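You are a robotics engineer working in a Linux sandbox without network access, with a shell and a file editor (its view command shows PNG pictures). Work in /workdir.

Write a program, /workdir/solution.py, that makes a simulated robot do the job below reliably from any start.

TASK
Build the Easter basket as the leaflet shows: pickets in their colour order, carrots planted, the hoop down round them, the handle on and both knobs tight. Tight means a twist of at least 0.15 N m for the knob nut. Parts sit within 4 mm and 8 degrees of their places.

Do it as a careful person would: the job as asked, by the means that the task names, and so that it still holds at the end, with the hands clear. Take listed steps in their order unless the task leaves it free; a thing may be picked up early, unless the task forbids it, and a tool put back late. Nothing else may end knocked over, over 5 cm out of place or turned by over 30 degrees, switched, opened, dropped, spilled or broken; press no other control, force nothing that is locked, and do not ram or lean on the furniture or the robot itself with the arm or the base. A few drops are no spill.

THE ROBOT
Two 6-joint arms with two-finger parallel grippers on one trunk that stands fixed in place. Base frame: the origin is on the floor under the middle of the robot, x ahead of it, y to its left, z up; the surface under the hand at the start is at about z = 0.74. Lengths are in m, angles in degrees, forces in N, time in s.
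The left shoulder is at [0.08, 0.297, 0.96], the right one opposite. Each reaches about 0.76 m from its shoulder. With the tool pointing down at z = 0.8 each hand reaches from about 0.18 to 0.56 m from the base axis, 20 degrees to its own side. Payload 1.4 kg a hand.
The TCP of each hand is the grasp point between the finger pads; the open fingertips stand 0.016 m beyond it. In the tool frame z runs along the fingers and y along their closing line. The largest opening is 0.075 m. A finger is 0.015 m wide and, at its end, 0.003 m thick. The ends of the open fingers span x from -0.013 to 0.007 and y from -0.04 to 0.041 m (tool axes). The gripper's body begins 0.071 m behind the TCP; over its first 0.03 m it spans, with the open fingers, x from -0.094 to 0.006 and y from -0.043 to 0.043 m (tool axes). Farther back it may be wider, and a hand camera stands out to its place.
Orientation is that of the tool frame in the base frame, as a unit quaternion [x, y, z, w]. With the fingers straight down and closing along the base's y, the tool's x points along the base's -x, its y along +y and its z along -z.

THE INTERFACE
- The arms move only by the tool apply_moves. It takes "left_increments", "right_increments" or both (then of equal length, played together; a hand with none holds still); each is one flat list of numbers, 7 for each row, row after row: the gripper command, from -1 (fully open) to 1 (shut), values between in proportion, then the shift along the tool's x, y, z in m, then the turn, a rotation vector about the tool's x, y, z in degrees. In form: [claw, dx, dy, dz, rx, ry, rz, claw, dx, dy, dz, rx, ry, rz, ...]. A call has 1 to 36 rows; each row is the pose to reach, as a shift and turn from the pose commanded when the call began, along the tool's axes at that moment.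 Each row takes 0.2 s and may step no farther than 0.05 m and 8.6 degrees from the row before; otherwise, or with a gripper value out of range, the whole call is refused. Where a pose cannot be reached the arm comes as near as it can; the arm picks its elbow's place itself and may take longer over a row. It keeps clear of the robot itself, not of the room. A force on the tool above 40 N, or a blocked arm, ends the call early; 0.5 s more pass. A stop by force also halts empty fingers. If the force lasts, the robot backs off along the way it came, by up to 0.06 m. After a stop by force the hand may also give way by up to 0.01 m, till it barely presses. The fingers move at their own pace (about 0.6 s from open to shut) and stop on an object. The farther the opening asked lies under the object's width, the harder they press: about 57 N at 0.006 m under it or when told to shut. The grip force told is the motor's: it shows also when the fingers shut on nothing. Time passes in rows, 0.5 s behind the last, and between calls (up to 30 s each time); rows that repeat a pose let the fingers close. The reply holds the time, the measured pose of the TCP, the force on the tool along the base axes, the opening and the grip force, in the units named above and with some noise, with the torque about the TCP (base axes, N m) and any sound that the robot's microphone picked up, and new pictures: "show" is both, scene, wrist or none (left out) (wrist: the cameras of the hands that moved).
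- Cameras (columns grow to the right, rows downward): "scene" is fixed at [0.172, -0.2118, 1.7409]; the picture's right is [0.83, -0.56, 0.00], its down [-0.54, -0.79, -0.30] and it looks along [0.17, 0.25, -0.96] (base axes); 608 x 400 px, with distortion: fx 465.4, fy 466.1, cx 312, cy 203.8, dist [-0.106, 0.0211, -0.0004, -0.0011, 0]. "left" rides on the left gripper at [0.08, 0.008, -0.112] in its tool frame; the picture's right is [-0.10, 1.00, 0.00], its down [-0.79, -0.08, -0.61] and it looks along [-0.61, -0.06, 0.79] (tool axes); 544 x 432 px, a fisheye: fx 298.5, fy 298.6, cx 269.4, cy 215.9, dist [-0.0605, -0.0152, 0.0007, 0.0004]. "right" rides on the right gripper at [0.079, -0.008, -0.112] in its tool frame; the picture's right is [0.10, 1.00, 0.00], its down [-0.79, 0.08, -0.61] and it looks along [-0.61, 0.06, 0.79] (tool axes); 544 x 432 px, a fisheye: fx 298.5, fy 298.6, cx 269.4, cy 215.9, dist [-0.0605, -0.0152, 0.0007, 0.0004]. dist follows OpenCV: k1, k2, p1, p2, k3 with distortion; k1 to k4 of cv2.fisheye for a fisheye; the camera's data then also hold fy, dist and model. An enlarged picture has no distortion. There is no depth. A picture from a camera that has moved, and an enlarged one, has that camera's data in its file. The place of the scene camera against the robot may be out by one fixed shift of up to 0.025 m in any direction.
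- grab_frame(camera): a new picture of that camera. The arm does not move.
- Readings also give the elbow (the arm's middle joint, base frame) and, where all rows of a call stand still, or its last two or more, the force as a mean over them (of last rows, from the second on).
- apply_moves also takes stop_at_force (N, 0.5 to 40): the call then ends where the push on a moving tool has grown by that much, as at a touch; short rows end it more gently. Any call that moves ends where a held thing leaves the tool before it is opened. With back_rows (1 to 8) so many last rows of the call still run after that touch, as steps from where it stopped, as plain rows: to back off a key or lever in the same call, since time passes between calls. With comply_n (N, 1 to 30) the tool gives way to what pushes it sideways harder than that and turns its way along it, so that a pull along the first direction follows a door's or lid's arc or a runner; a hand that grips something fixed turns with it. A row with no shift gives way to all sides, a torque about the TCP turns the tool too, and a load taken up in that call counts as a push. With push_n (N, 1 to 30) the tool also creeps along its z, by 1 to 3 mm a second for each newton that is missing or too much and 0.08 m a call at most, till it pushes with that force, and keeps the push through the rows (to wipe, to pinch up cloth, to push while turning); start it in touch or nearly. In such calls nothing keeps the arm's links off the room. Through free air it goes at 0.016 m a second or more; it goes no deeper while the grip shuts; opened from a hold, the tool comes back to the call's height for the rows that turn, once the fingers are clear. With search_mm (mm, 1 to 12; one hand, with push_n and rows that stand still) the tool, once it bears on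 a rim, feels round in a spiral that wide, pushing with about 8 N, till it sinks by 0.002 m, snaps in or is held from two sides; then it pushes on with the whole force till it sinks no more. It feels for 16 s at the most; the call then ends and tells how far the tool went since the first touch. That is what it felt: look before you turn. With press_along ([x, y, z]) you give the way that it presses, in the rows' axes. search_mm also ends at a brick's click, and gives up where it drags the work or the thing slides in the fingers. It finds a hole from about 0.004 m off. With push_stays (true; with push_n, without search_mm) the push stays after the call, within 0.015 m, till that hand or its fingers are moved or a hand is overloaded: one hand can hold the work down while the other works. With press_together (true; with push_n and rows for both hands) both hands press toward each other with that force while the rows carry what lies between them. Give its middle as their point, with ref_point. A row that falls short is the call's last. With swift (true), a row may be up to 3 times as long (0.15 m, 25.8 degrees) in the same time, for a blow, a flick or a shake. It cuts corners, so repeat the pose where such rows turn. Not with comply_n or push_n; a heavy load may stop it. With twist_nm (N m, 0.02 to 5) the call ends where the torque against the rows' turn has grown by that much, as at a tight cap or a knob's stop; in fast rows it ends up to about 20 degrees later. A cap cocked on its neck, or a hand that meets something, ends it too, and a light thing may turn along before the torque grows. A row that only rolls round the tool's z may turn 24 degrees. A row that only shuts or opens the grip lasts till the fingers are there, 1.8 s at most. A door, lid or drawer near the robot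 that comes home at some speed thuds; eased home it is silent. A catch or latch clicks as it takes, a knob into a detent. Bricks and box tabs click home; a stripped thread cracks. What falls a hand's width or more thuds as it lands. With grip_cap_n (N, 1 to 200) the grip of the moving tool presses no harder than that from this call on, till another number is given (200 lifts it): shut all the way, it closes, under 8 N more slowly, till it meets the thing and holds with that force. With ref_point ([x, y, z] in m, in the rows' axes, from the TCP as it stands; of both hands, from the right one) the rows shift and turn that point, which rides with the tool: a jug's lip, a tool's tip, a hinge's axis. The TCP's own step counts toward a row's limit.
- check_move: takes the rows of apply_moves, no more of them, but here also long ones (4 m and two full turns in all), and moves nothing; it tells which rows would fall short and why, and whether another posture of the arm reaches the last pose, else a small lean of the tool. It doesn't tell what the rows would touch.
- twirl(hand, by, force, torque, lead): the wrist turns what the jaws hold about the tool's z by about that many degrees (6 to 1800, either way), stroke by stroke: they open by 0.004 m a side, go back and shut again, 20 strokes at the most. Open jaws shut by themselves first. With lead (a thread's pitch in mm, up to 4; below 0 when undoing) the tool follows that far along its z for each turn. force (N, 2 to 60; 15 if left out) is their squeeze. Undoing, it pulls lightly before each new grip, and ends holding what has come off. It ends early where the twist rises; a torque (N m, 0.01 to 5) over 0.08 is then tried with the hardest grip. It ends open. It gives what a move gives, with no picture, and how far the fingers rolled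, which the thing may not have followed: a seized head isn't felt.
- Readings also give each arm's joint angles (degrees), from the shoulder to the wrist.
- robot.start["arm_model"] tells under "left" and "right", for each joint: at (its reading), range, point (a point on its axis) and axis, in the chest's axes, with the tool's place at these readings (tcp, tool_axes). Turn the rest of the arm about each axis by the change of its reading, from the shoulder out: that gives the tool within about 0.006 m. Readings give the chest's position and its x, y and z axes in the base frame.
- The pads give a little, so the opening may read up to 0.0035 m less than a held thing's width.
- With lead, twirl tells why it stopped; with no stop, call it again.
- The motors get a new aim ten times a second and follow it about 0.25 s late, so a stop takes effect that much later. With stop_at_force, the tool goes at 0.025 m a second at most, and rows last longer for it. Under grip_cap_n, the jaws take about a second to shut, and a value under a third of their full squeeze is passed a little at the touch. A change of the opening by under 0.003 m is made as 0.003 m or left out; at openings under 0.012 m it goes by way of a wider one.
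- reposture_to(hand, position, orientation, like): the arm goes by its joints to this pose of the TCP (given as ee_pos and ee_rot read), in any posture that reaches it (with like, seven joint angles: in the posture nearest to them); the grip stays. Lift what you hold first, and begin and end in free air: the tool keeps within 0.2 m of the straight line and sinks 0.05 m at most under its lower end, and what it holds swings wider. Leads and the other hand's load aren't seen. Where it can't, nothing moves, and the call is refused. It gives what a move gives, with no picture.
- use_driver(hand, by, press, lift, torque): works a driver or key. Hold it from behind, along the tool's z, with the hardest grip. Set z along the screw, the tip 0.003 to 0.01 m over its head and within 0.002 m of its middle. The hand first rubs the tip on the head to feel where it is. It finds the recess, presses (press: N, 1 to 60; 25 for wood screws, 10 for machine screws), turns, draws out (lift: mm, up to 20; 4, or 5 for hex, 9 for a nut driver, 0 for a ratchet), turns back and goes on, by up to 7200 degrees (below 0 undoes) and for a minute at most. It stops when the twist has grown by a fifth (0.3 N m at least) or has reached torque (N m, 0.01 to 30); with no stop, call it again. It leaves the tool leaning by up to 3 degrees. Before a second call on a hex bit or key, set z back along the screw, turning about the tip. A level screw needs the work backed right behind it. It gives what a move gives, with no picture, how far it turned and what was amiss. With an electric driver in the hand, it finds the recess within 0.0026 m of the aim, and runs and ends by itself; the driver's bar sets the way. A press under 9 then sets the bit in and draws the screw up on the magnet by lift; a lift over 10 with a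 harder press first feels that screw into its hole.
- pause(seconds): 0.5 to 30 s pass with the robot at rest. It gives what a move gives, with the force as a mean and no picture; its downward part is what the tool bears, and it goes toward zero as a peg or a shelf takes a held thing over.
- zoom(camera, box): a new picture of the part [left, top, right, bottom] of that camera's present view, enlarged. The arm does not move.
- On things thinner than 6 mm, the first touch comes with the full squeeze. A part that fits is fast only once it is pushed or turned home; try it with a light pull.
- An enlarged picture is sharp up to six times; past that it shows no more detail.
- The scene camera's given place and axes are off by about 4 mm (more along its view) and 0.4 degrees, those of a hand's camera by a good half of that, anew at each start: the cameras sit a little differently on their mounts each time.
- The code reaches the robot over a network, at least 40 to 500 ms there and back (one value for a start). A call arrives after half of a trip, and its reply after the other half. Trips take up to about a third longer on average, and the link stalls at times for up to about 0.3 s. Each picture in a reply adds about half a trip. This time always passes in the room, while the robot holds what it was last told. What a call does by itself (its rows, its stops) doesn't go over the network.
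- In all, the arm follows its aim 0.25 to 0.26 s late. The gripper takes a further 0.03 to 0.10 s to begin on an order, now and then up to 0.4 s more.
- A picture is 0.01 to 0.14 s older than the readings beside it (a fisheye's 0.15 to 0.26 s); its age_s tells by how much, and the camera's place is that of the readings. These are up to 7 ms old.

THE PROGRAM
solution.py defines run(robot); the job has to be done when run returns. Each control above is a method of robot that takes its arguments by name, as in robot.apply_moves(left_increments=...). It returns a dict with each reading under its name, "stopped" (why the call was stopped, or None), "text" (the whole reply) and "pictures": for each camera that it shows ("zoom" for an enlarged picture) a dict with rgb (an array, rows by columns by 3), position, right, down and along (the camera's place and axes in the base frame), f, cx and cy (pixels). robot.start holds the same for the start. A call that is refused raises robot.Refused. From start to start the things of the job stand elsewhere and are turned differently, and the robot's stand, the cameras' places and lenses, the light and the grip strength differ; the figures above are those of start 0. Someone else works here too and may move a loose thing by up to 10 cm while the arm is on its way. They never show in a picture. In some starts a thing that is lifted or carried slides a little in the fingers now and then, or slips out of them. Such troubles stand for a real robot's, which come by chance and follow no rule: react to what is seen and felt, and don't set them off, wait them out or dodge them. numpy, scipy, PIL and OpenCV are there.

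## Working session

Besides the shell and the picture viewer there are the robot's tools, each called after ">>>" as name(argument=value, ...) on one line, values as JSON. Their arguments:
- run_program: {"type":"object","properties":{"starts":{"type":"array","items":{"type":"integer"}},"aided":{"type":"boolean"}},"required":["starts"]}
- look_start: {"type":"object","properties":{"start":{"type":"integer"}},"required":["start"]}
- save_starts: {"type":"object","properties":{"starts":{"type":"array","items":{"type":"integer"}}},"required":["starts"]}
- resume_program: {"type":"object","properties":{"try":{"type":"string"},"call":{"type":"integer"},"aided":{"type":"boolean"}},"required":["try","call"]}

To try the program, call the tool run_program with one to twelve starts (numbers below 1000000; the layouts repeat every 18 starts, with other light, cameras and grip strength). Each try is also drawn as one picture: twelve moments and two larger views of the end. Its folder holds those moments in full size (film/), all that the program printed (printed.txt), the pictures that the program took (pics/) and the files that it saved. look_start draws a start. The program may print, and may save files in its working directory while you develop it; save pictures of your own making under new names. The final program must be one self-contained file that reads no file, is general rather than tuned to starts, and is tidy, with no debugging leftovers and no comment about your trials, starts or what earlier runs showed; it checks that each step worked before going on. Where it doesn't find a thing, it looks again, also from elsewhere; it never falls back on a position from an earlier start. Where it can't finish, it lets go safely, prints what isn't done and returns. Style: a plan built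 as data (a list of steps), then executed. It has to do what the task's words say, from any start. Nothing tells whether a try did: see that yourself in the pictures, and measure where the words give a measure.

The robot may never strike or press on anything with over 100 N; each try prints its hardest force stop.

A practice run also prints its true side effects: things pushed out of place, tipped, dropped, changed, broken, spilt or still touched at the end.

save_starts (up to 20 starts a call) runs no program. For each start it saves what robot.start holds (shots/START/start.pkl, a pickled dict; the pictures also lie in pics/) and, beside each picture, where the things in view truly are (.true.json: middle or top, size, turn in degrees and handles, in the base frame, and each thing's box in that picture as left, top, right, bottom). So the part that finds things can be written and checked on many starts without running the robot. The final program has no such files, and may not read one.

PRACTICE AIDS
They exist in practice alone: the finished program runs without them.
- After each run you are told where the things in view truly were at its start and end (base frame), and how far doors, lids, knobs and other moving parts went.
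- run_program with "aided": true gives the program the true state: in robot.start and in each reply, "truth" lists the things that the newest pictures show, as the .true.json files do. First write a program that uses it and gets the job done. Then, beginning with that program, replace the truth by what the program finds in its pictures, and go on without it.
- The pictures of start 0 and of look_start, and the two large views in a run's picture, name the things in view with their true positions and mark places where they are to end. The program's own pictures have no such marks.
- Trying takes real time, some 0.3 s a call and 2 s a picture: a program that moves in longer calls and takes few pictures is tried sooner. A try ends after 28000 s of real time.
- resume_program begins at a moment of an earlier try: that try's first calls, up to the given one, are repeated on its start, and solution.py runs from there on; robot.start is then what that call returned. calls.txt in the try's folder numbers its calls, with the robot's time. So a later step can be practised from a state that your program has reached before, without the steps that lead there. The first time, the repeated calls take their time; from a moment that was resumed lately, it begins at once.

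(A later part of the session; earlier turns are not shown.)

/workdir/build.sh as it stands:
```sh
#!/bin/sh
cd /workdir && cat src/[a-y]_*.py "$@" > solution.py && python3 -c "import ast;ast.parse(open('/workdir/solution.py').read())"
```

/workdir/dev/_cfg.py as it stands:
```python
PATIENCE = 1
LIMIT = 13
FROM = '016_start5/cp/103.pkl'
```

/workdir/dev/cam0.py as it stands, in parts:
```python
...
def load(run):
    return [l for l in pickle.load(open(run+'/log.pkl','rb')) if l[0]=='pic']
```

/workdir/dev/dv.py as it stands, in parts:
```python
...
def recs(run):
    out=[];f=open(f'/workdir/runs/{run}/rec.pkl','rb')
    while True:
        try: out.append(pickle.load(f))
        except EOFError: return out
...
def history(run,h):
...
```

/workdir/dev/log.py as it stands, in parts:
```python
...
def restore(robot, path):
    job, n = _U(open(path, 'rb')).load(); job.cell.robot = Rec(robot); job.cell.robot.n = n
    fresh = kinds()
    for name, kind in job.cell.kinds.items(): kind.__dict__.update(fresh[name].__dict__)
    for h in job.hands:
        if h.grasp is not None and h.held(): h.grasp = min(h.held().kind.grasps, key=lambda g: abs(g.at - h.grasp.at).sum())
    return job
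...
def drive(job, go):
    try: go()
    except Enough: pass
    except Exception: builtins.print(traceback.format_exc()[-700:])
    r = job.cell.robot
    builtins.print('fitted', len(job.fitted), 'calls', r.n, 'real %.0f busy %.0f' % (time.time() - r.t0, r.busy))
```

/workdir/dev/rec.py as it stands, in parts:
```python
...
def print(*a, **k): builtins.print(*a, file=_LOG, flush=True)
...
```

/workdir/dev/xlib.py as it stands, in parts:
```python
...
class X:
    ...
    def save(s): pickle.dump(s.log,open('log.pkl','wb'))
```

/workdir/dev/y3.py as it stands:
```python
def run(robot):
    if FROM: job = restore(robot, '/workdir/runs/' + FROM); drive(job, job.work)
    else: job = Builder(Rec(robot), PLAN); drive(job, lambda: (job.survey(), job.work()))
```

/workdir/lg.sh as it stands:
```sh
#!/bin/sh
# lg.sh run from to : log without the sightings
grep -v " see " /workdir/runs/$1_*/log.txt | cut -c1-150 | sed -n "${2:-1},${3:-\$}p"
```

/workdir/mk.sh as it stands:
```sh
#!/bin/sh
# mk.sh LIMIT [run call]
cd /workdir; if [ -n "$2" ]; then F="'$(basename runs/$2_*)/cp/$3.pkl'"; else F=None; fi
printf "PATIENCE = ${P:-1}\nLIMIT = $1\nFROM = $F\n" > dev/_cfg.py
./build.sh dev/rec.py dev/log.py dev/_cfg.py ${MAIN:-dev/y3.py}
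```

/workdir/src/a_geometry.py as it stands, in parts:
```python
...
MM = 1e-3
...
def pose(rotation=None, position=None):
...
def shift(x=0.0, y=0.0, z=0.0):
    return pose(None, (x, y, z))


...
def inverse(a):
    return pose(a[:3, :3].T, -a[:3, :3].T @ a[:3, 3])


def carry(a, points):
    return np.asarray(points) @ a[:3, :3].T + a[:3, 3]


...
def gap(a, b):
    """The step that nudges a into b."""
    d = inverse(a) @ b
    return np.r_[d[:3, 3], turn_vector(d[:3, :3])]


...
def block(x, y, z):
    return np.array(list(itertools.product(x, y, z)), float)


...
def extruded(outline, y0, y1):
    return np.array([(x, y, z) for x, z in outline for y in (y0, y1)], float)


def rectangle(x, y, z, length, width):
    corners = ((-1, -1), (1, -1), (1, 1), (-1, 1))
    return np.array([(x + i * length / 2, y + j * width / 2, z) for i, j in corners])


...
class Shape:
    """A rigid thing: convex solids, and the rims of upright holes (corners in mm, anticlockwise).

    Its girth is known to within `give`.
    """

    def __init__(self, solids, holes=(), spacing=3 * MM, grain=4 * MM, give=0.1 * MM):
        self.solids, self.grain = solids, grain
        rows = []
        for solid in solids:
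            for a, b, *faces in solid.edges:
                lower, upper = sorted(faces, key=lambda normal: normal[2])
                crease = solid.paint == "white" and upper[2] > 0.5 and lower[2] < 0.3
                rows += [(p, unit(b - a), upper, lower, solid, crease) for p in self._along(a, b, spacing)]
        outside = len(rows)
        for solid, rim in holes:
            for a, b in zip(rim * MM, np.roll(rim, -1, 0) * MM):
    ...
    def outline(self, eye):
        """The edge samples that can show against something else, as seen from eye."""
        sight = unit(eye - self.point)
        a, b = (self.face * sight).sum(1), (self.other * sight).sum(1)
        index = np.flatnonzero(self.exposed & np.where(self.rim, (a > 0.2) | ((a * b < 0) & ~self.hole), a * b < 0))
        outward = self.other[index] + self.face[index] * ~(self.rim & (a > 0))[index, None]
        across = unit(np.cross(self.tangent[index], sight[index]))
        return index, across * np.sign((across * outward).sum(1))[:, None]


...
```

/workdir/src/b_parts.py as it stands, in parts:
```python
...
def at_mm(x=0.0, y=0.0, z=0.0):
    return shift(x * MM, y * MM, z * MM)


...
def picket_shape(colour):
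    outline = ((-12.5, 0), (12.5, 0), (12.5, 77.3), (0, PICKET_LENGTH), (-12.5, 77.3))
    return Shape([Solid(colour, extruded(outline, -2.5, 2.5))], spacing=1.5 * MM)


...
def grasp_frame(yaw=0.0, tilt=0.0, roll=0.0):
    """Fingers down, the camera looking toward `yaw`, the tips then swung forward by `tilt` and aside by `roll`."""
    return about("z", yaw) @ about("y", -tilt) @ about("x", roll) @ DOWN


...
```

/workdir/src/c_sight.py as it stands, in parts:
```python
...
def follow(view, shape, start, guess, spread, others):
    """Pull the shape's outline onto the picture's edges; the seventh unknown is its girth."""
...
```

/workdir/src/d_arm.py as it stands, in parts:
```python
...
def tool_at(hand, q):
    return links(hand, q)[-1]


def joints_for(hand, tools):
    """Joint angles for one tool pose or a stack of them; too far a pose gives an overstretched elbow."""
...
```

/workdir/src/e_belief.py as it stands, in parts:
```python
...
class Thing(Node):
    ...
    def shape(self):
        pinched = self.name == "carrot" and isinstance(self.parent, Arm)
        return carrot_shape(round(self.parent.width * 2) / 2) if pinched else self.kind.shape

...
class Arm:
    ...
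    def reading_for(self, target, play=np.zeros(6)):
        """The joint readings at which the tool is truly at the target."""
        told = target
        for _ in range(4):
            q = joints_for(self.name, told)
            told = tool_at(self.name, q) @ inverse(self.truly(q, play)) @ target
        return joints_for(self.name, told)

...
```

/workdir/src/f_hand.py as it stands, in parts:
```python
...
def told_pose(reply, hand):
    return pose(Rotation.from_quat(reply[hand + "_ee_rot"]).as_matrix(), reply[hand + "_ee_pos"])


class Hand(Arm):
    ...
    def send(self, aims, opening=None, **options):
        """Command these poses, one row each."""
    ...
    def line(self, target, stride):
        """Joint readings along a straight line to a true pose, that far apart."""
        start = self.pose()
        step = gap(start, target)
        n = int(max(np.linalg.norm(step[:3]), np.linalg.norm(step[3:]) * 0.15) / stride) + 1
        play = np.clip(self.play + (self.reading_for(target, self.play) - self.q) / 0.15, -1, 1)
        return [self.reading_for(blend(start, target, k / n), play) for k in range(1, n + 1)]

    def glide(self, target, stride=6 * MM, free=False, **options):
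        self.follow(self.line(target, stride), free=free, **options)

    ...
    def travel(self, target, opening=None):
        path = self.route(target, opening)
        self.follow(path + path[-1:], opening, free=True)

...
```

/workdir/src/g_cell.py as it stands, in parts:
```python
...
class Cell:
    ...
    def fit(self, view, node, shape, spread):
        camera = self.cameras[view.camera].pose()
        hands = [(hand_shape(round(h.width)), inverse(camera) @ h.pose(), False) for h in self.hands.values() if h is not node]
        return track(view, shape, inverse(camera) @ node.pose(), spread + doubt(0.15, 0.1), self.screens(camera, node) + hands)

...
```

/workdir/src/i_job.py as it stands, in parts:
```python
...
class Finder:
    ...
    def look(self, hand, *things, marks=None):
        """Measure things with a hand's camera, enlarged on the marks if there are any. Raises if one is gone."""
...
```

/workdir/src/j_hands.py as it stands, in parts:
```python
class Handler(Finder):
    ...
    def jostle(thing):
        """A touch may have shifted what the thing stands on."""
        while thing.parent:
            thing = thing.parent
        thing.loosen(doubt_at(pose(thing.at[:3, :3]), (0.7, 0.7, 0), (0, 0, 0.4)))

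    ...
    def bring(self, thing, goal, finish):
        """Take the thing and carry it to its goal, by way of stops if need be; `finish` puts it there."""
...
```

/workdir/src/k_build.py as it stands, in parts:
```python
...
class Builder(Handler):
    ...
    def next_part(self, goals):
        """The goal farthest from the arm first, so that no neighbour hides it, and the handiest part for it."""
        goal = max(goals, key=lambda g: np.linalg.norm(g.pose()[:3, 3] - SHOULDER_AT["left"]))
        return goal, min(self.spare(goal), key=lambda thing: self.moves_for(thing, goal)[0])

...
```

```bash
cd /workdir && python3 - <<'E'
import sys; sys.path.insert(0,'dev'); from ed import sub
sub('a','''    Its girth is known to within `give`.
    """

    def __init__(self, solids, holes=(), spacing=3 * MM, grain=4 * MM, give=0.1 * MM):
        self.solids, self.grain = solids, grain
''','''    Its girth is known to within `give`. Glossy faces lose their colour at a grazing sight.
    """

    def __init__(self, solids, holes=(), spacing=3 * MM, grain=4 * MM, give=0.1 * MM, glossy=False):
        self.solids, self.grain, self.grazing = solids, grain, 0.17 * glossy
''')
sub('a','''        index = np.flatnonzero(self.exposed & np.where(self.rim, (a > 0.2) | ((a * b < 0) & ~self.hole), a * b < 0))
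''','''        border = (a * b < 0) & ~self.hole & (np.maximum(a, b) > self.grazing)
        index = np.flatnonzero(self.exposed & (border | (self.rim & (a > 0.2))))
''')
sub('b','''extruded(outline, -2.5, 2.5))], spacing=1.5 * MM)''','''extruded(outline, -2.5, 2.5))], spacing=1.5 * MM, glossy=True)''')
sub('dev/log.py','''    for h in job.hands:
''','''    for t in job.cell.things: t.__dict__.pop('shape', None)
    for h in job.hands:
''')
E
cat > dev/y4.py <<'E'
def exp(job, hand, thing, seat, variant):
    def tool(height, aside=(0, 0)):
        return seat.pose() @ at_mm(*aside, height) @ variant @ inverse(thing.at)
    def off(): return ((inverse(seat.pose()) @ thing.pose())[:3, 3] / MM).round(1)
    hand.travel(tool(seat.hover)); job.look(hand, seat.host, thing); level = 12
    for aside in [(0, 0), (1.5, 0), (-1.5, 0), (0, 1.5), (0, -1.5), (2, 2), (-2, -2), (2.5, -1), (-1, 2.5), (0, 0), (3, 0), (0, -3)]:
        hand.glide(tool(level + 7), 3 * MM)
        b0 = seat.pose()
        around = carry(at_mm(z=level) @ seat.pose(), np.zeros(3)) + block((-25, 25), (-25, 25), (-12, 25)) * MM
        job.look(hand, seat.host, thing, marks=around)
        out = ['base moved', (gap(b0, seat.pose())[:2] / MM).round(1), aside]
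        hand.glide(tool(level + 3.5, aside), 1.5 * MM)
        hand.glide(tool(level - 5, aside), 1.5 * MM); out.append(off())
        for lap in range(4):
            if off()[2] < level - 2.2: break
            a = np.arange(1, 13) / 12
            path = [hand.reading_for(tool(level - 5, aside + (0.8 + lap + k) * np.array([np.cos(k * 2 * np.pi), np.sin(k * 2 * np.pi)])), hand.play) for k in a]
            hand.follow(path); out += ['lap', off()]
        job.jostle(seat.host)
        builtins.print(*out)
    raise Enough
def run(robot):
    job = restore(robot, '/workdir/runs/' + FROM)
    goal, thing = job.next_part([g for g in job.seats[2] if g not in job.fitted])
    drive(job, lambda: job.bring(thing, goal, functools.partial(exp, job)))
E
MAIN=dev/y4.py ./mk.sh 13 019 199; grep -n "" runs/019_start5/calls.txt | sed -n '1,2p;95,98p;198,200p'
```

```text
1:1 3.1 s apply_moves
2:2 6.2 s apply_moves
95:95 162.1 s apply_moves
96:96 162.2 s zoom
97:97 163.7 s apply_moves
98:98 165.9 s apply_moves
198:198 329.3 s apply_moves
199:199 329.5 s grab_frame
200:200 334.4 s apply_moves
```

>>> resume_program(try="019_start5", call=199)

```text
start 5: the program ran to its end; ended at 529 s after 99 calls; force stops 0; side effects: basket picket is still touched; picture: runs/020_start5/film.png
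truly, at the start (base frame, m): basket base middle [0.408, 0.045, 0.816], turned 169.0 degrees; pink picket middle [0.416, 0.228, 0.791], turned -91.0 degrees; yellow picket middle [0.371, 0.177, 0.791], turned -91.0 degrees; blue picket middle [0.328, 0.23, 0.791], turned -91.0 degrees; lilac picket middle [0.46, 0.228, 0.791], turned -91.0 degrees; lilac picket middle [0.415, 0.176, 0.791], turned -91.0 degrees; blue picket middle [0.372, 0.229, 0.791], turned -91.0 degrees; yellow picket middle [0.327, 0.178, 0.791], turned -91.0 degrees; pink picket middle [0.459, 0.176, 0.791], turned -91.0 degrees; felt carrot middle [0.256, 0.259, 0.798], turned -92.0 degrees; felt carrot middle [0.254, 0.203, 0.798], turned -92.0 degrees; felt carrot middle [0.253, 0.147, 0.798], turned -92.0 degrees; basket hoop middle [0.458, -0.19, 0.747], turned 99.0 degrees; basket handle middle [0.216, -0.117, 0.757], turned 104.0 degrees; knob nut middle [0.272, 0.023, 0.752], turned -2.0 degrees; knob nut middle [0.349, -0.157, 0.752], turned -155.0 degrees
truly, at the end (base frame, m): basket base middle [0.409, 0.045, 0.816], turned 169.0 degrees; pink picket middle [0.355, 0.014, 0.791], turned -11.0 degrees; yellow picket middle [0.431, 0.082, 0.805], turned -11.0 degrees; blue picket middle [0.415, -0.001, 0.791], turned -11.0 degrees; lilac picket middle [0.445, -0.007, 0.791], turned -11.0 degrees; lilac picket middle [0.415, 0.176, 0.791], turned -91.0 degrees; blue picket middle [0.372, 0.229, 0.791], turned -91.0 degrees; yellow picket middle [0.385, 0.008, 0.791], turned -11.0 degrees; pink picket middle [0.462, 0.078, 0.791], turned -11.0 degrees; felt carrot middle [0.369, 0.052, 0.798], turned -176.0 degrees; felt carrot middle [0.408, 0.045, 0.798], turned 168.0 degrees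; felt carrot middle [0.448, 0.037, 0.798], turned 4.0 degrees; basket hoop middle [0.458, -0.19, 0.747], turned 99.0 degrees; basket handle middle [0.216, -0.117, 0.757], turned 104.0 degrees; knob nut middle [0.272, 0.023, 0.752], turned -2.0 degrees; knob nut middle [0.349, -0.157, 0.752], turned -155.0 degrees
base moved [0. 0.] (0, 0) [ 0.5 -0.3  7.5]
base moved [0. 0.] (1.5, 0) [0.9 0.4 7.2]
base moved [0. 0.] (-1.5, 0) [-1.5  0.7 12.9] lap [-1.4  0.6 12.4] lap [-1.2  0.4 13. ] lap [-0.9  0.1 13.1] lap [-0.7  1.  12.8]
base moved [-0. -0.] (0, 1.5) [-1.9  1.8 12.2] lap [-1.4  2.  12.8] lap [-1.4  1.6 12.6] lap [-1.1  1.8 12.5] lap [ 0.2  3.  12.8]
base moved [0. 0.] (0, -1.5) [ 1.8 -2.2 12.5] lap [ 2.1 -1.7 12.8] lap [ 2.4 -2.1 13. ] lap [ 2.3 -2.  12.7] lap [ 2.9 -0.9 12.8]
base moved [-0. -0.] (2, 2) [ 4.8  2.  12.9] lap [ 5.3  3.  13.2] lap [ 5.   2.2 12.9] lap [ 5.   2.4 12.8] lap [ 5.6  4.3 12.7]
base moved [0. 0.] (-2, -2) [-2.2  0.2 12.6] lap [-2.2  0.4 12.5] lap [-1.6  0.5 12.7] lap [-1.3  0.7 12.9] lap [-1.2  1.4 12.6]
base moved [-0. -0.] (2.5, -1) [ 4.5 -1.8 12.5] lap [ 4.8 -1.5 12.6] lap [ 5.  -0.6 12.4] lap [ 6.1 -0.3 13.1] lap [ 6.1  0.8 12.8]
base moved [0. 0.] (-1, 2.5) [-0.9  2.2 12.4] lap [-0.4  2.9 12.1] lap [-0.4  2.3 13. ] lap [-0.3  2.6 12.9] lap [ 0.3  3.4 12.8]
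base moved [0. 0.] (0, 0) [-1.8  0.4 12.4] lap [-1.9  0.5 12.2] lap [-0.7  1.1 13. ] lap [-0.5  1.  13. ] lap [ 0.1  1.7 12.7]
base moved [-0.  0.] (3, 0) [ 5.3 -1.3 12. ] lap [ 5.9 -0.8 12.9] lap [ 5.8 -0.7 12.7] lap [ 6.1 -0.1 12.9] lap [ 6.7  1.4 12.9]
base moved [0. 0.] (0, -3) [-1.  -1.1 11.9] lap [-0.2 -0.7 12.7] lap [-0.2 -0.1 12.5] lap [-0.1 -0.4 12.4] lap [ 0.4 -0.4 12.5]
fitted 8 calls 298 real 203 busy 196
```

```bash
cd /workdir && cat > dev/u2.py <<'E'
from dv import *
H=history('016_start5','left'); H=[h for h in H if h['path']][:105]
L=np.array([h['c']-h['q'] for h in H]); T=np.array([h['tau'] for h in H])
for j in range(6):
    A=np.c_[L[:,j],np.ones(len(L))]; k=np.linalg.lstsq(A,T[:,j],rcond=None)[0]; r=T[:,j]-A@k
    print(j,k,'resid deg',np.std(r/k[0]).round(3),'lead sd',L[:,j].std().round(2))
    
K=np.array([np.linalg.lstsq(np.c_[L[:,j],np.ones(len(L))],T[:,j],rcond=None)[0] for j in range(6)])
for h,l,t in list(zip(H,L,T))[17:40]: print(h['n'],l[1:4].round(2),((t-K[:,1])/K[:,0])[1:4].round(2))
E
timeout 500 python3 dev/u2.py; cat dev/x4.py | head -60
```

```text
0 [-0.3564 -0.0089] resid deg 0.595 lead sd 0.27
1 [-0.3031 -0.0824] resid deg 1.733 lead sd 0.7
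2 [-0.8052 -0.0487] resid deg 0.781 lead sd 0.52
3 [ 0.0724 -0.0139] resid deg 7.126 lead sd 0.51
4 [-0.0084  0.0157] resid deg 13.594 lead sd 0.43
5 [-0.0798 -0.0116] resid deg 0.855 lead sd 0.41
38 [-0.85 -1.    0.88] [  0.77   1.32 -14.7 ]
40 [-0.78  0.53 -0.43] [-0.54 -0.12  0.34]
42 [-0.55  0.27  0.19] [  0.68   1.29 -10.16]
44 [ 0.87  0.   -0.1 ] [ 0.22 -0.33  4.64]
46 [ 0.46  0.42 -0.53] [ 2.08  1.38 -6.32]
48 [ 0.39  0.39 -0.46] [ 2.44  1.21 -4.04]
49 [-0.63 -0.77  0.79] [-1.8  -0.36 -2.12]
51 [ 1.12 -0.13  0.01] [ 0.35 -0.04  1.95]
53 [ 0.88 -0.43  0.16] [-2.74 -1.66 13.65]
55 [-1.29  0.79 -0.64] [  2.95   2.58 -23.55]
56 [ 0.87  0.36 -0.6 ] [-0.75 -0.39  3.39]
57 [ 1.2   0.64 -1.07] [3.36 0.56 2.29]
58 [ 0.14 -0.24  0.26] [-2.95 -1.34  8.72]
59 [ 0.17 -0.28  0.3 ] [-0.55 -0.18  1.06]
60 [-1.32 -0.41  0.39] [-1.42 -0.13 -2.25]
62 [-0.44  0.16 -0.28] [ 0.36  0.57 -4.63]
64 [ 0.61  0.21 -0.24] [ 0.8   0.65 -3.24]
66 [ 0.55  0.5  -0.65] [ 0.43  0.32 -1.26]
68 [-0.74  0.23 -0.34] [  1.27   1.67 -11.6 ]
69 [-0.85  0.36 -0.52] [ 0.09  0.57 -4.81]
70 [-0.58 -0.81  0.72] [-1.93 -0.39 -2.23]
72 [ 0.85 -0.72  0.5 ] [-0.61 -0.71  6.65]
74 [ 0.85  0.26 -0.37] [0.9  0.03 2.09]

def run(robot):
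    s = start_no(); cell, th = setup(robot, s % 18); robot = cell.robot
    H = cell.hands; tags = {}
    def pic(h, tag, pts=None):
        v = cell.view(h.name, pts); tags[robot.n] = tag; pickle.dump(tags, open('tags.pkl', 'wb')); return v
    R = H['right']; R.travel(PARK['right'])
    for name, side in (('left', 1), ('right', -1)):
        h = H[name]
        for x, y, yaw, tilt in ((.30, .23, 0, -8), (.28, .05, -15, -10), (.42, .12, -10, 12)):
            h.travel(shift(x, side * y, .97) @ grasp_frame(side * yaw, tilt)); v = pic(h, 'lookout'); cell.measure_fingers(v)
            for n in ('base', 'rack', 'crack', 'hoop'): cell.measure(v, th[n])
        if name == 'right':
            b = th['base'].pose()[:3, 3]; h.travel(shift(.42, -.15, .97) @ grasp_frame(10, 35)); pic(h, 'leaflet'); 
        for n in ('nut0', 'nut1', 'handle', 'hoop', 'carrot1', 'lilac4', 'base'):
            t = th[n]; top = box_of(t)[:, 2].max(); p = t.pose()[:3, 3]
            if (p[1] > -.03) != (name == 'left'): continue
            out = np.degrees(np.arctan2(*(p - SHOULDER_AT[name])[[1, 0]]))
            for tilt in (5, 15, 25, 35, 45):
                T = shift(p[0], p[1], top) @ grasp_frame(out + 20, tilt) @ shift(z=-.035)
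                if h.slack(T) > 4 and h.body(40).clearance(T, cell.cloud(h)) > .012:
                    try: h.travel(T, 40)
                    except Trouble: continue
                    pic(h, n); pic(h, n + ' zoom', box_of(t)); break
        h.travel(PARK[name], 75)
    if s == 36:
        h = H['right']
        for yaw, tilt in ((0, 0), (0, -20), (0, 20), (80, 0), (-60, 0)):
            for z in (.76, .85, .97):
                line = ''
                for y in (-.4, -.3, -.2, -.1, 0, .1):
                    best = None
                    for x in (.27, .24, .21, .18, .15):
                        T = shift(x, y, z) @ grasp_frame(yaw, tilt)
                        if slack_of('right', T) < 1: continue
                        g = gap(h.aim, T); mid = gap(h.aim, shift(.33, -.25, .92) @ grasp_frame(yaw, tilt))
                        r = robot.r.check_move(right_increments=[float(v) for v in (-1, *mid[:3], *mid[3:] / DEG, -1, *g[:3], *g[3:] / DEG)])
                        if 'every row is in reach' not in r['text']: best = '%s!' % x; last = r; break
                        best = x
                    line += '%8s' % best
                print(yaw, tilt, z, line)
        print(last)
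```

```bash
cd /workdir && ./lg.sh 020 10 48 | cut -c1-100; cat > dev/u2.py <<'E'
from dv import *
R=recs('020_start5')
# aim at the resume is unknown: use increments relative to the first row
import pickle
prev=None
for n,(m,kw,r) in enumerate(R):
    if m=='apply_moves' and 'left_increments' in kw and 12<n<50:
        q=joints_for('left',told_pose(r,'left'))
        if prev is not None: print(n+199,(q-prev).round(2))
        prev=q
print(q)
E
python3 dev/u2.py
```

```text
[214] t354 l glide z96.5 err [ 0.2 -0.3  0.5  0.1 -0.2  0.1] F [1.  1.2 2.4] M [0.09 0.03 0.  ] w 4.
[215] t356 l glide z108.5 err [-0.1  0.3 -4.6 -0.1 -0.1  0.1] F [-2.8  1.4 -2.1] M [-0.06 -0.04 -0.0
[217] t357 l glide z105.1 err [ 0.5 -0.5  1.5  0.2 -0.2 -0. ] F [-3.4  1.9  1.2] M [ 0.02 -0.05  0.0
[218] t359 l glide z96.6 err [-0.4  0.5  0.2 -0.   0.1 -0.1] F [0.2 0.5 1.4] M [0.   0.05 0.01] w 4.
[219] t361 l glide z108.6 err [ 0.3  0.4 -4.6 -0.2  0.5  0. ] F [ 0.9  0.4 -2.4] M [-0.04 -0.03  0.0
[221] t362 l glide z105.1 err [ 0.9  0.6 -2.3 -0.2  0.3 -0. ] F [ 3.4 -3.   0.1] M [-0.03  0.05 -0.0
[222] t364 l glide z96.6 err [ 0.4  0.5  5.9 -0.1  0.2 -0. ] F [ 3.7 -2.5  4. ] M [ 0.05  0.07 -0.04
[227] t378 l glide z108.6 err [-0.1  1.2 -3.  -0.1  0.5 -0. ] F [ 2.3 -0.9 -1.4] M [-0.03  0.01  0. 
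[229] t379 l glide z105.2 err [-1.1  0.4 -2.1 -0.1  0.4  0.3] F [ 2.8 -1.4  0.4] M [0.01 0.06 0.04] 
[230] t381 l glide z96.7 err [-1.4  0.6  5.2 -0.   0.3  0.2] F [ 0.4 -0.4  5.9] M [0.03 0.08 0.  ] w
[235] t394 l glide z108.7 err [-1.   0.4 -5.2 -0.1  0.4  0.2] F [ 1.9 -1.7 -1.1] M [-0.05  0.   -0.0
[237] t396 l glide z105.2 err [ 0.5 -0.2 -1.1 -0.   0.1  0.1] F [-0.2  0.2 -0.7] M [-0.03  0.06 -0.0
[238] t397 l glide z96.7 err [ 1.3 -0.8  5.5  0.1 -0.2  0.1] F [ 2.2 -0.9  6. ] M [ 0.07  0.03 -0.04
[243] t411 l glide z108.7 err [-2.   0.7 -4.5 -0.2  0.6  0. ] F [ 5.6 -3.2 -0.5] M [ 0.01 -0.04 -0.0
[245] t413 l glide z105.2 err [ 2.6 -0.1 -1.   0.1 -0.5  0.2] F [-1.8  0.5  0.4] M [0.02 0.04 0.02] 
[246] t414 l glide z96.7 err [ 2.1 -0.2  5.9  0.2 -0.5 -0. ] F [ 0.1 -0.1  5.8] M [ 0.02  0.02 -0.03
[251] t428 l glide z108.7 err [-0.5  1.1 -5.4 -0.2  0.6 -0. ] F [ 3.2 -1.2 -0.6] M [ 0.03 -0.04 -0.0
[253] t430 l glide z105.2 err [ 0.7  2.  -2.6 -0.1  0.4  0.1] F [ 4.4 -2.5  0.1] M [-0.01  0.06 -0.0
[254] t432 l glide z96.7 err [ 0.6  1.9  5.6 -0.1  0.3  0.2] F [ 3.  -0.9  2.7] M [ 0.    0.04 -0.02
[259] t445 l glide z108.7 err [-0.9  1.  -3.6 -0.1  0.8  0.4] F [ 0.2 -1.  -1.6] M [ 0.01 -0.02  0.0
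[261] t447 l glide z105.2 err [ 2.6 -0.4 -0.2  0.1 -0.3  0.2] F [-4.9  2.9 -1.1] M [-0.02 -0.01 -0.0
[262] t449 l glide z96.7 err [ 1.3 -0.8  5.5  0.2 -0.4  0.2] F [ 4.4 -2.1  6.3] M [ 0.05  0.01 -0.01
[267] t462 l glide z108.7 err [ 0.3 -0.7 -4.5 -0.1  0.5  0.2] F [ 3.5 -2.4 -0.7] M [ 0.03  0.   -0.0
[269] t464 l glide z105.2 err [ 0.4 -0.4 -2.3 -0.1  0.3  0.4] F [ 4.8 -4.1 -0.4] M [-0.02  0.02  0.0
[270] t465 l glide z96.7 err [ 0.2 -0.3  5.4  0.   0.1  0.2] F [ 4.6 -3.2  3.4] M [ 0.04  0.06 -0.01
[275] t479 l glide z108.7 err [-1.9  2.5 -4.7 -0.3  0.8  0.1] F [ 4.8 -1.   0.2] M [-0.01  0.02  0. 
[277] t481 l glide z105.3 err [-1.4  0.4 -1.7 -0.   0.6  0.2] F [ 3.1 -1.7 -1. ] M [-0.01  0.03 -0.0
[278] t482 l glide z96.8 err [-1.1  0.5  5.4 -0.1  0.5 -0.1] F [ 5.5 -2.7  6.8] M [ 0.03  0.06 -0.02
[283] t496 l glide z108.8 err [-1.8  1.9 -5.6 -0.2  1.   0.1] F [ 1.   0.7 -1.9] M [-0.03 -0.03 -0.0
[285] t498 l glide z105.3 err [ 2.8 -1.6  0.3  0.  -0.4  0.1] F [-5.4  3.5 -0.7] M [-0.02 -0.01 -0.0
[286] t500 l glide z96.8 err [ 1.3 -1.3  5.   0.2 -0.5  0. ] F [-2.   1.3  5.2] M [ 0.04 -0.01 -0.02
[291] t514 l glide z108.8 err [ 0.5 -0.6 -5.  -0.1  0.1  0.2] F [ 3.1 -1.7  0.4] M [-0.01  0.   -0.0
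[293] t515 l glide z105.3 err [ 0.3  2.2 -2.8 -0.2  0.2  0.2] F [ 1.5  0.1 -0.5] M [-0.01 -0.04 -0.0
[294] t517 l glide z96.8 err [-0.4  1.8  4.9 -0.1  0.2  0.3] F [1.7 0.9 5.1] M [ 0.06  0.   -0.02] w
214 [ 0.13  0.31  1.57 -2.01 -0.31  0.24]
215 [ 0.14 -0.4  -1.1   1.63  0.31 -0.04]
217 [ 0.14  0.21 -0.87  0.48 -0.42  0.1 ]
218 [-0.17  0.62  1.26 -1.53  0.23  0.05]
219 [-0.17 -0.18 -1.45  2.03  0.08 -0.06]
221 [-0.03 -0.44  1.   -0.78  0.09  0.14]
222 [-0.01 -0.29  0.58 -0.48 -0.17  0.01]
223 [ 0.23 -0.16  0.39 -0.38 -0.07 -0.23]
224 [ 0.2   0.54 -0.93  0.76 -0.29 -0.08]
225 [ 0.05  0.34 -0.63  0.45 -0.2  -0.27]
226 [-0.05 -0.12  0.24 -0.19  0.41  0.27]
227 [-0.29 -0.21 -0.49  0.74  0.12  0.17]
229 [ 0.25 -0.21  0.99 -0.89  0.03 -0.36]
230 [ 0.07 -0.17  0.58 -0.57 -0.06  0.04]
231 [ 0.05  0.21 -0.43  0.33 -0.05 -0.04]
232 [ 0.09  0.35 -0.51  0.39 -0.35 -0.08]
233 [ 0.1   0.53 -0.9   0.69 -0.13 -0.1 ]
234 [-0.17  0.16 -0.36  0.17  0.52  0.16]
235 [-0.55 -0.97  1.32 -0.81  0.09  0.32]
237 [-0.15  0.12 -0.37 -0.11  0.04  0.26]
238 [ 0.11  0.    0.45 -0.76 -0.12  0.  ]
239 [ 0.16  0.15 -0.29  0.23  0.21 -0.05]
240 [ 0.07  0.26 -0.48  0.34 -0.3  -0.06]
241 [ 0.09  0.24 -0.32  0.25 -0.2  -0.2 ]
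242 [-0.14  0.16 -0.33  0.24  0.47  0.13]
243 [ 0.04 -1.06  1.42  0.06 -0.18  0.09]
245 [ 0.55  0.26 -0.44 -1.01  0.09 -0.68]
246 [-0.25  0.02  0.4  -0.35 -0.13  0.26]
247 [ 0.14  0.08 -0.24  0.19  0.35 -0.15]
248 [ 0.17  0.43 -0.67  0.53 -0.5  -0.27]
[-27.81    47.6034  68.3597  60.9752   0.3759  16.3218]
```

```bash
cd /workdir && cat dev/x2.py | cut -c1-200 | head -40; cat dev/f2.py dev/f3.py | cut -c1-200 | head -60; ls runs
```

```text
def run(robot):
    robot = Rec(robot); cell = Cell(robot)
    L, R = cell.hands['left'], cell.hands['right']
    R.follow(R.line(PARK['right'], .03))
    L.follow(L.line(shift(.42, .15, .97) @ grasp_frame(-10, 20), .03))
    np.set_printoptions(precision=2)
    q0 = L.q.copy(); sg = np.array([1, 1, -1, 1, 1, 1.])
    def go(qs): L.send([tool_at('left', q) for q in qs], [75] * len(qs))
    def mm(d): return (gap(tool_at('left', q0), tool_at('left', q0 + d) )[:3] / MM).round(2)
    print('ramp')
    for a in list(np.arange(0.2, 2.5, .15)) + list(np.arange(2.3, -.6, -.15)):
        go([q0 + sg * a]); print('%.2f' % a, (L.q - q0) * sg, robot.last['left_force'])
    rng = np.random.default_rng(0)
    for n in (3, 8, 20):
        print('approach', n)
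        for i in range(5):
            t = q0 + rng.normal(size=6) * .2
            go([t - sg * 1.5, t - sg * 3, t - sg * 3] + [t - sg * 3 * (1 - k / n) for k in range(1, n + 1)]); print((t - L.q) * sg, mm(L.q - t))
    for per, n, A in ((1, 24, 3), (2, 12, 1.8), (3, 11, 1.6)):
        print('dither', per)
        for i in range(6):
            t = q0 + rng.normal(size=6) * .3
            go([t + sg * L.FRICTION * A * (1 - .75 * k / n) * (-1) ** k for k in range(n) for _ in range(per)] + [t]); print((t - L.q), mm(L.q - t))
    print('creep')
    go([q0 + sg * 3]); print(L.q - q0)
    for i in range(3): cell.call('pause', seconds=2); print(L.q - q0)
    print('real', time.time() - robot.t0)
from dv import *
ims=[]
S=pickle.load(open('shots/0/start.pkl','rb'));bal={c:table_tone(S['pictures'][c]) for c in S['pictures']}
L=xload('runs/005_start0')
for l in L:
    if l[6] in('shut','half','open') and l[1]=='left' and l[2] is not None:
        v=View(l[1],l[3],bal[l[1]]);sh=hand_shape(l[4]['left_width'])
        im=draw(v,[(sh,inverse(v.told)@rd(l[4],'left'),[],(255,0,0))],k=3,gain=1.8)
        ims.append(im[350:1250,300:1400])
for l in xload('runs/004_start0'):
    if l[1]=='right' and l[2] is not None and len(ims)<4:
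        v=View(l[1],l[3],bal[l[1]]);sh=hand_shape(l[4]['right_width'])
        im=draw(v,[(sh,inverse(v.told)@rd(l[4],'right'),[],(255,0,0))],k=2,gain=1.8)
        ims.append(im[188:])
sheet(ims,'v/a.png',2,0.8)
M=[]
for s in range(18):
    S=pickle.load(open(f'shots/{s}/start.pkl','rb'))
    for h in HANDS:
        m=inverse(rd(S,h))@Lens(S['pictures'][h]).told
        print(s,h,(m[:3,3]/MM).round(1),m[:3,2].round(3),S['pictures'][h]['f'],S['pictures'][h]['rgb'].shape,S[h+'_width'],S['pictures']['scene']['rgb'].shape)
from c2 import *
def fing(opening,tx=-3,t0=2,t1=6,kz=-6,bx=-21,a0=0.1,a1=2,t2=24,tb=5,hx=-48,th=14,ty=0):
    half, solids = opening / MM / 2, []
    for s in (-1, 1):
        knee = ((bx, -4, a0, tb), (6, kz, a0, t1))
        tip = ((tx, 16, ty, t0), (6, 16, ty, t0), *knee)
        middle = (*knee, (hx, -28, a1, th), (6, -50, 3, t2), (-48, -60, 4, 24), (6, -60, 4, 24))
        heel = ((hx, -28, a1, th), (-72, -42, 3, 20), (-96, -47, 4, 24), (-96, -60, 4, 24), (-48, -60, 4, 24))
        for piece in (tip, middle, heel):
            solids.append(Solid("finger", np.array([(x, s * (half + y), z) for x, z, *ys in piece for y in ys])))
    sh=Shape(solids,spacing=1.5*MM);sh.exposed&=(sh.point[:,2]>-0.036)&(sh.point[:,0]>-0.045)
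    return sh
V=[]
for s in range(18):
    S=pickle.load(open(f'shots/{s}/start.pkl','rb'))
    for h in HANDS:
        p=S['pictures'][h];v=View(h,p,table_tone(p));g=inverse(v.told)@rd(S,h)
        J=seen_from(g);V.append((v,g,J@doubt(1.3,.25)@J.T,[]))
mk=lambda **k:fing(.075,**k)
par=dict(t0=2,t1=6,kz=-6,a0=0.1,a1=2,t2=24,ty=0.)
par,pl=refine(mk,par,V,6,lam=1)
G=np.array([gap(g,p)/np.r_[[MM]*3,[DEG]*3] for (v,g,_,_),p in zip(V,pl)])
print(G[::2].mean(0),G[1::2].mean(0),G.std(0))
print(G.round(1)[:8])
sheet([draw(V[i][0],[(mk(**par),pl[i],[],(255,0,0))],k=4,gain=1.8)[600:1300,500:1650] for i in range(0,24,4)],'v/a.png',2,.8)
002_start0
003_start0
004_start0
005_start0
006_start0
006_start7
007_start0
007_start7
008_start5
009_start5
010_start5
011_start23
011_start5
012_start19
012_start20
012_start21
012_start22
012_start24
012_start26
012_start27
012_start28
012_start30
012_start31
012_start34
012_start36
013_start0
014_start0
014_start1
015_start5
016_start5
017_start5
018_start5
019_start5
020_start5
```

```bash
cd /workdir && cat > dev/y4.py <<'E'
def run(robot):
    job = restore(robot, '/workdir/runs/' + FROM); h = job.hands[0]; rng = np.random.default_rng(0); out = []
    for x, y, z, yaw in ((.44, .08, .91, -10), (.33, .2, .91, -90)):
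        h.travel(shift(x, y, z) @ grasp_frame(yaw, 10)); q0 = h.q.copy(); c = joints_for('left', h.aim)
        for i in range(110):
            n = rng.choice((1, 2, 5)); t = c + rng.normal(size=6) * rng.choice((.3, .8, 1.5)) - .15 * (c - q0); t = q0 + np.clip(t - q0, -2.5, 2.5)
            a = h.q.copy(); h.send([tool_at('left', c + (t - c) * k / n) for k in range(1, n + 1)])
            out.append((c, t, n, a, h.q.copy(), h.force, h.moment)); c = t
    pickle.dump(out, open('id.pkl', 'wb'))
E
MAIN=dev/y4.py ./mk.sh 13 019 199
```

```text
(no output)
```

>>> resume_program(try="019_start5", call=199)

```text
start 5: the program ran to its end; ended at 596 s after 222 calls; force stops 0; side effects: none; picture: runs/021_start5/film.png
truly, at the start (base frame, m): basket base middle [0.408, 0.045, 0.816], turned 169.0 degrees; pink picket middle [0.416, 0.228, 0.791], turned -91.0 degrees; yellow picket middle [0.371, 0.177, 0.791], turned -91.0 degrees; blue picket middle [0.328, 0.23, 0.791], turned -91.0 degrees; lilac picket middle [0.46, 0.228, 0.791], turned -91.0 degrees; lilac picket middle [0.415, 0.176, 0.791], turned -91.0 degrees; blue picket middle [0.372, 0.229, 0.791], turned -91.0 degrees; yellow picket middle [0.327, 0.178, 0.791], turned -91.0 degrees; pink picket middle [0.459, 0.176, 0.791], turned -91.0 degrees; felt carrot middle [0.256, 0.259, 0.798], turned -92.0 degrees; felt carrot middle [0.254, 0.203, 0.798], turned -92.0 degrees; felt carrot middle [0.253, 0.147, 0.798], turned -92.0 degrees; basket hoop middle [0.458, -0.19, 0.747], turned 99.0 degrees; basket handle middle [0.216, -0.117, 0.757], turned 104.0 degrees; knob nut middle [0.272, 0.023, 0.752], turned -2.0 degrees; knob nut middle [0.349, -0.157, 0.752], turned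 -155.0 degrees
truly, at the end (base frame, m): basket base middle [0.408, 0.045, 0.816], turned 169.0 degrees; pink picket middle [0.355, 0.014, 0.791], turned -11.0 degrees; yellow picket middle [0.371, 0.177, 0.791], turned -91.0 degrees; blue picket middle [0.415, -0.001, 0.791], turned -11.0 degrees; lilac picket middle [0.445, -0.007, 0.791], turned -11.0 degrees; lilac picket middle [0.415, 0.176, 0.791], turned -91.0 degrees; blue picket middle [0.372, 0.229, 0.791], turned -91.0 degrees; yellow picket middle [0.385, 0.008, 0.791], turned -11.0 degrees; pink picket middle [0.462, 0.079, 0.792], turned -11.0 degrees; felt carrot middle [0.369, 0.052, 0.798], turned -176.0 degrees; felt carrot middle [0.408, 0.045, 0.798], turned 169.0 degrees; felt carrot middle [0.448, 0.038, 0.798], turned 4.0 degrees; basket hoop middle [0.458, -0.19, 0.747], turned 99.0 degrees; basket handle middle [0.216, -0.117, 0.757], turned 104.0 degrees; knob nut middle [0.272, 0.023, 0.752], turned -2.0 degrees; knob nut middle [0.349, -0.157, 0.752], turned -155.0 degrees
```

```bash
cd /workdir && cat > dev/u3.py <<'E'
from dv import *
D=pickle.load(open(sys.argv[1],'rb'))
c0,c1,n,q0,q1=(np.array([d[k] for d in D]) for k in range(5))
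def panel(x,y,title,xr,yr,col=None):
    im=np.full((300,400,3),255,np.uint8)
    P=lambda a,b:(int((a/xr+1)*200),int((1-b/yr)*150))
    cv2.line(im,P(-xr,0),P(xr,0),(200,)*3);cv2.line(im,P(0,-yr),P(0,yr),(200,)*3)
    for i,(a,b) in enumerate(zip(x,y)): cv2.circle(im,P(a,b),2,[(255,0,0),(0,0,255)][i>=110] if col is None else col[i],-1)
    cv2.putText(im,title+' x%.1f y%.1f'%(xr,yr),(4,14),0,.45,(0,0,0)); cv2.rectangle(im,(0,0),(399,299),(0,0,0)); return im
A=[panel((c1-q0)[:,j],(c1-q1)[:,j],'j%d lead after vs ask'%j,4,1.6) for j in range(6)]
B=[panel((q1-q0)[:,j],(c1-q1)[:,j],'j%d lead after vs moved'%j,4,1.6) for j in range(6)]
Image.fromarray(np.vstack([np.hstack(A[:3]),np.hstack(A[3:]),np.hstack(B[:3]),np.hstack(B[3:])])).save('v/a.png')
print(np.corrcoef((c1-q1).T).round(2))
E
python3 dev/u3.py runs/021_start5/id.pkl
```

```text
[[ 1.   -0.02  0.    0.07 -0.1  -0.08]
 [-0.02  1.   -0.02  0.09 -0.03  0.04]
 [ 0.   -0.02  1.   -0.31  0.09 -0.13]
 [ 0.07  0.09 -0.31  1.   -0.06  0.  ]
 [-0.1  -0.03  0.09 -0.06  1.    0.01]
 [-0.08  0.04 -0.13  0.    0.01  1.  ]]
```

View /workdir/v/a.png

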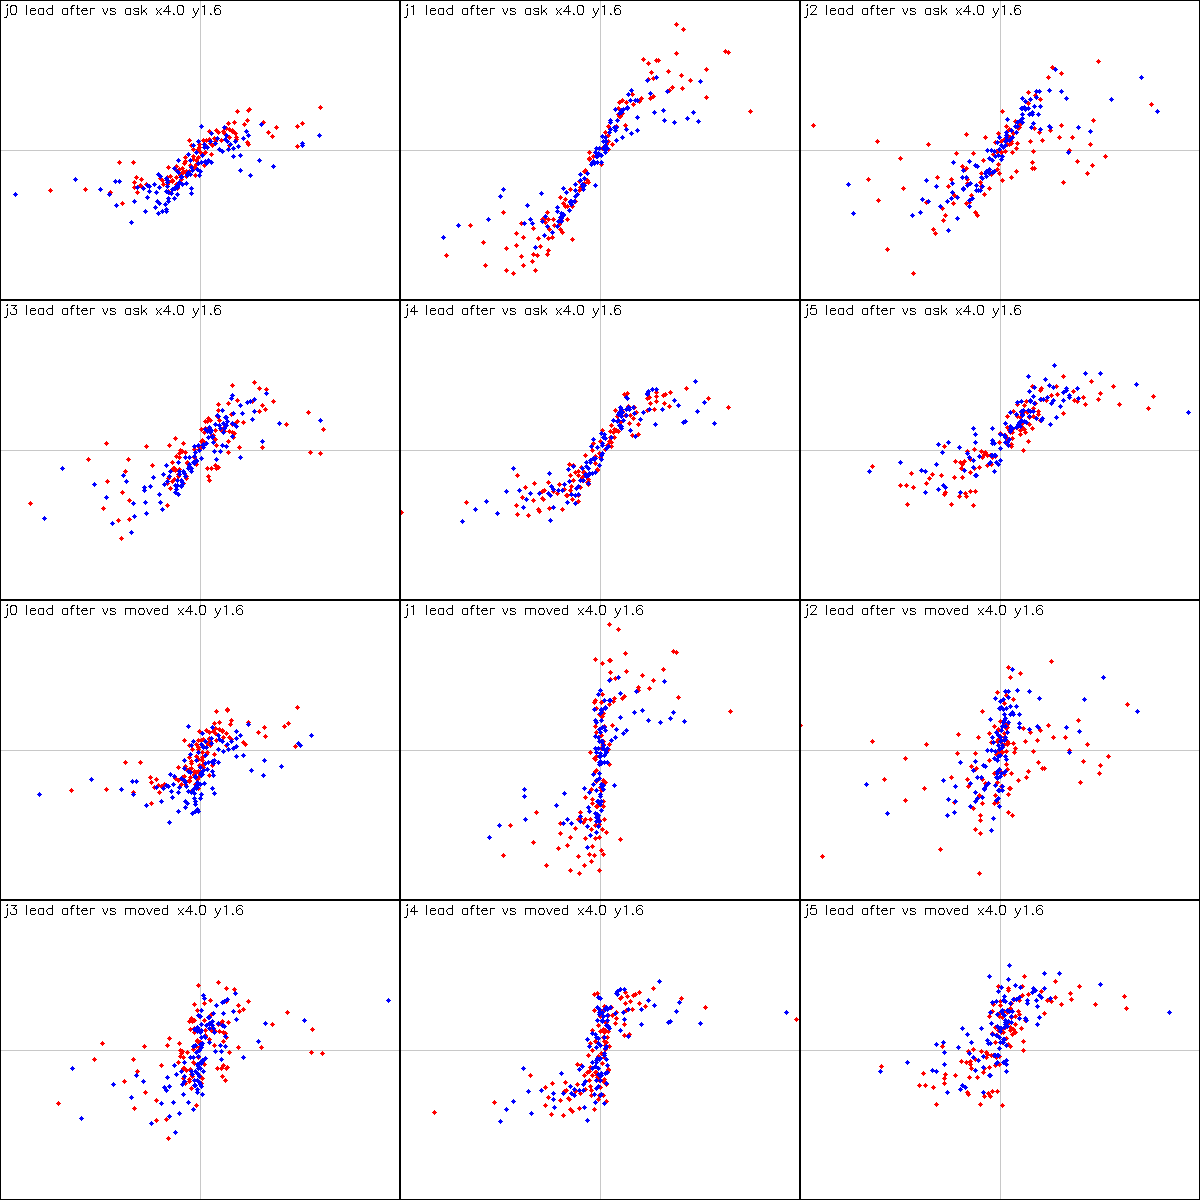

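```bash
cd /workdir && cat > dev/u4.py <<'E'
from dv import *
np.set_printoptions(precision=2)
D=pickle.load(open(sys.argv[1],'rb'))
c0,c1,n,q0,q1=(np.array([d[k] for d in D]) for k in range(5))
L=c1-q1; M=q1-q0; L0=c0-q0; A=c1-c0
for name,sel in (('ext',np.arange(220)<110),('near',np.arange(220)>=110)):
    print(name,q1[sel].mean(0))
    for j in range(4):
        k=sel&(abs(M[:,j])>.25)
        oth=[i for i in range(5) if i!=j]
        for tag,X in (('sign',np.c_[np.sign(M[:,j]),np.ones(220)]),('+lead',np.c_[np.sign(M[:,j]),np.ones(220),L[:,oth]]),('+move',np.c_[np.sign(M[:,j]),np.ones(220),M[:,:5]]),('+aim',np.c_[np.sign(M[:,j]),np.ones(220),A[:,:5]]),('+q',np.c_[np.sign(M[:,j]),np.ones(220),q1[:,:5]-q1[sel].mean(0)[:5]])):
            w=np.linalg.lstsq(X[k],L[k,j],rcond=None)[0]; print(' ',j,k.sum(),tag,'rms %.3f'%np.sqrt(((L[k,j]-X[k]@w)**2).sum()/(k.sum()-X.shape[1])),w)
E
python3 dev/u4.py runs/021_start5/id.pkl
```

```text
ext [-29.21  39.56  66.54  66.2    2.04  18.58]
  0 59 sign rms 0.135 [ 0.26 -0.06]
  0 59 +lead rms 0.137 [ 0.26 -0.06 -0.01  0.04 -0.04 -0.04]
  0 59 +move rms 0.136 [ 0.21 -0.06  0.06  0.01  0.01 -0.01 -0.  ]
  0 59 +aim rms 0.129 [ 0.17 -0.05  0.09  0.    0.01 -0.02 -0.01]
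  0 59 +q rms 0.136 [ 0.25 -0.06  0.02  0.02  0.    0.01  0.01]
  1 42 sign rms 0.350 [ 0.78 -0.14]
  1 42 +lead rms 0.328 [ 0.81 -0.19  0.13 -0.25  0.24  0.03]
  1 42 +move rms 0.357 [ 0.75 -0.12  0.02  0.08  0.03 -0.1  -0.03]
  1 42 +aim rms 0.283 [ 0.58 -0.14  0.02  0.25 -0.01 -0.02 -0.03]
  1 42 +q rms 0.349 [ 0.87 -0.08  0.05 -0.1   0.04 -0.05  0.05]
  2 62 sign rms 0.381 [ 0.21 -0.16]
  2 62 +lead rms 0.320 [ 0.24 -0.1   0.14 -0.   -0.61  0.18]
  2 62 +move rms 0.364 [ 0.25 -0.19  0.02  0.05 -0.03  0.06  0.18]
  2 62 +aim rms 0.346 [ 0.12 -0.19 -0.03 -0.06  0.11  0.03  0.15]
  2 62 +q rms 0.378 [ 0.2  -0.16  0.07  0.07 -0.03  0.04 -0.04]
  3 64 sign rms 0.279 [ 0.2  -0.03]
  3 64 +lead rms 0.241 [ 0.2  -0.06 -0.13  0.02 -0.32 -0.09]
  3 64 +move rms 0.252 [ 0.19 -0.02 -0.06 -0.08  0.09  0.07 -0.05]
  3 64 +aim rms 0.247 [ 0.08 -0.02 -0.03 -0.02  0.03  0.16 -0.05]
  3 64 +q rms 0.264 [ 0.22 -0.02 -0.08 -0.04  0.07 -0.01  0.01]
near [-22.12   7.19 113.73  58.48 -10.14 -67.41]
  0 58 sign rms 0.155 [ 0.2  -0.21]
  0 58 +lead rms 0.142 [ 0.21 -0.2   0.02  0.09  0.07 -0.12]
  0 58 +move rms 0.154 [ 0.19 -0.22  0.02  0.03  0.05 -0.01  0.02]
  0 58 +aim rms 0.151 [ 0.14 -0.22  0.06  0.02  0.03 -0.   -0.01]
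  0 58 +q rms 0.161 [ 0.2  -0.21  0.01  0.    0.02 -0.   -0.01]
  1 30 sign rms 0.229 [ 0.51 -0.16]
  1 30 +lead rms 0.242 [ 0.49 -0.15  0.04  0.06  0.01 -0.06]
  1 30 +move rms 0.230 [ 0.41 -0.16 -0.04  0.1   0.09 -0.05 -0.  ]
  1 30 +aim rms 0.205 [ 0.35 -0.16 -0.04  0.12  0.08 -0.03  0.01]
  1 30 +q rms 0.235 [ 0.51 -0.16  0.02 -0.03 -0.04 -0.03 -0.02]
  2 41 sign rms 0.185 [ 0.39 -0.02]
  2 41 +lead rms 0.174 [ 0.4  -0.02  0.05  0.04 -0.2   0.06]
  2 41 +move rms 0.172 [ 0.3  -0.04  0.01  0.1   0.1  -0.    0.05]
  2 41 +aim rms 0.148 [ 0.27 -0.04  0.    0.06  0.1  -0.    0.05]
  2 41 +q rms 0.182 [ 0.4  -0.02 -0.01  0.07  0.01 -0.    0.01]
  3 50 sign rms 0.205 [ 0.35 -0.08]
  3 50 +lead rms 0.203 [ 0.34 -0.08 -0.02  0.02 -0.13 -0.09]
  3 50 +move rms 0.199 [ 0.32 -0.08 -0.01 -0.09  0.03  0.04 -0.02]
  3 50 +aim rms 0.194 [ 0.25 -0.06 -0.02 -0.04  0.    0.09 -0.02]
  3 50 +q rms 0.207 [ 0.35 -0.08 -0.01 -0.07  0.02  0.01 -0.01]
```

```bash
cd /workdir && python3 - <<'E'
import sys; sys.path.insert(0,'dev'); from ed import sub
sub('g','fit.count < 15 or fit.seen < 0.1 or','fit.count < (15 if fit.seen > 0.1 else 40) or')
E
cat > dev/y4.py <<'E'
def exp(job, hand, thing, seat, variant):
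    def tool(height, aside=(0, 0)):
        return seat.pose() @ at_mm(*aside, height) @ variant @ inverse(thing.at)
    def off(): return ((inverse(seat.pose()) @ thing.pose())[:3, 3] / MM).round(1)
    hand.travel(tool(seat.hover)); job.look(hand, seat.host, thing); level = 12; res = collections.defaultdict(list)
    for i in range(10):
        for style, top, mid, stride in (('A', 7, 3.5, 1.5), ('B', 12, None, 4), ('C', 7, None, .7), ('D', 20, None, 8), ('E', 14, 5, 3)):
            hand.glide(tool(level + top), 3 * MM)
            if style == 'A':
                around = carry(at_mm(z=level) @ seat.pose(), np.zeros(3)) + block((-25, 25), (-25, 25), (-12, 25)) * MM
                job.look(hand, seat.host, thing, marks=around)
            if mid: hand.glide(tool(level + mid), stride * MM)
            before = off()
            hand.glide(tool(level - 8), stride * MM); o = off(); job.jostle(seat.host)
            res[style].append('+' if o[2] < level - 3.5 else '(%.1f %.1f)' % tuple(o[:2])); print('TRY', style, before, o)
    for k in res: builtins.print(k, *res[k])
    raise Enough
def run(robot):
    job = restore(robot, '/workdir/runs/' + FROM)
    goal, thing = job.next_part([g for g in job.seats[2] if g not in job.fitted])
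    drive(job, lambda: job.bring(thing, goal, functools.partial(exp, job)))
E
MAIN=dev/y4.py ./mk.sh 13 019 199
```

```text
(no output)
```

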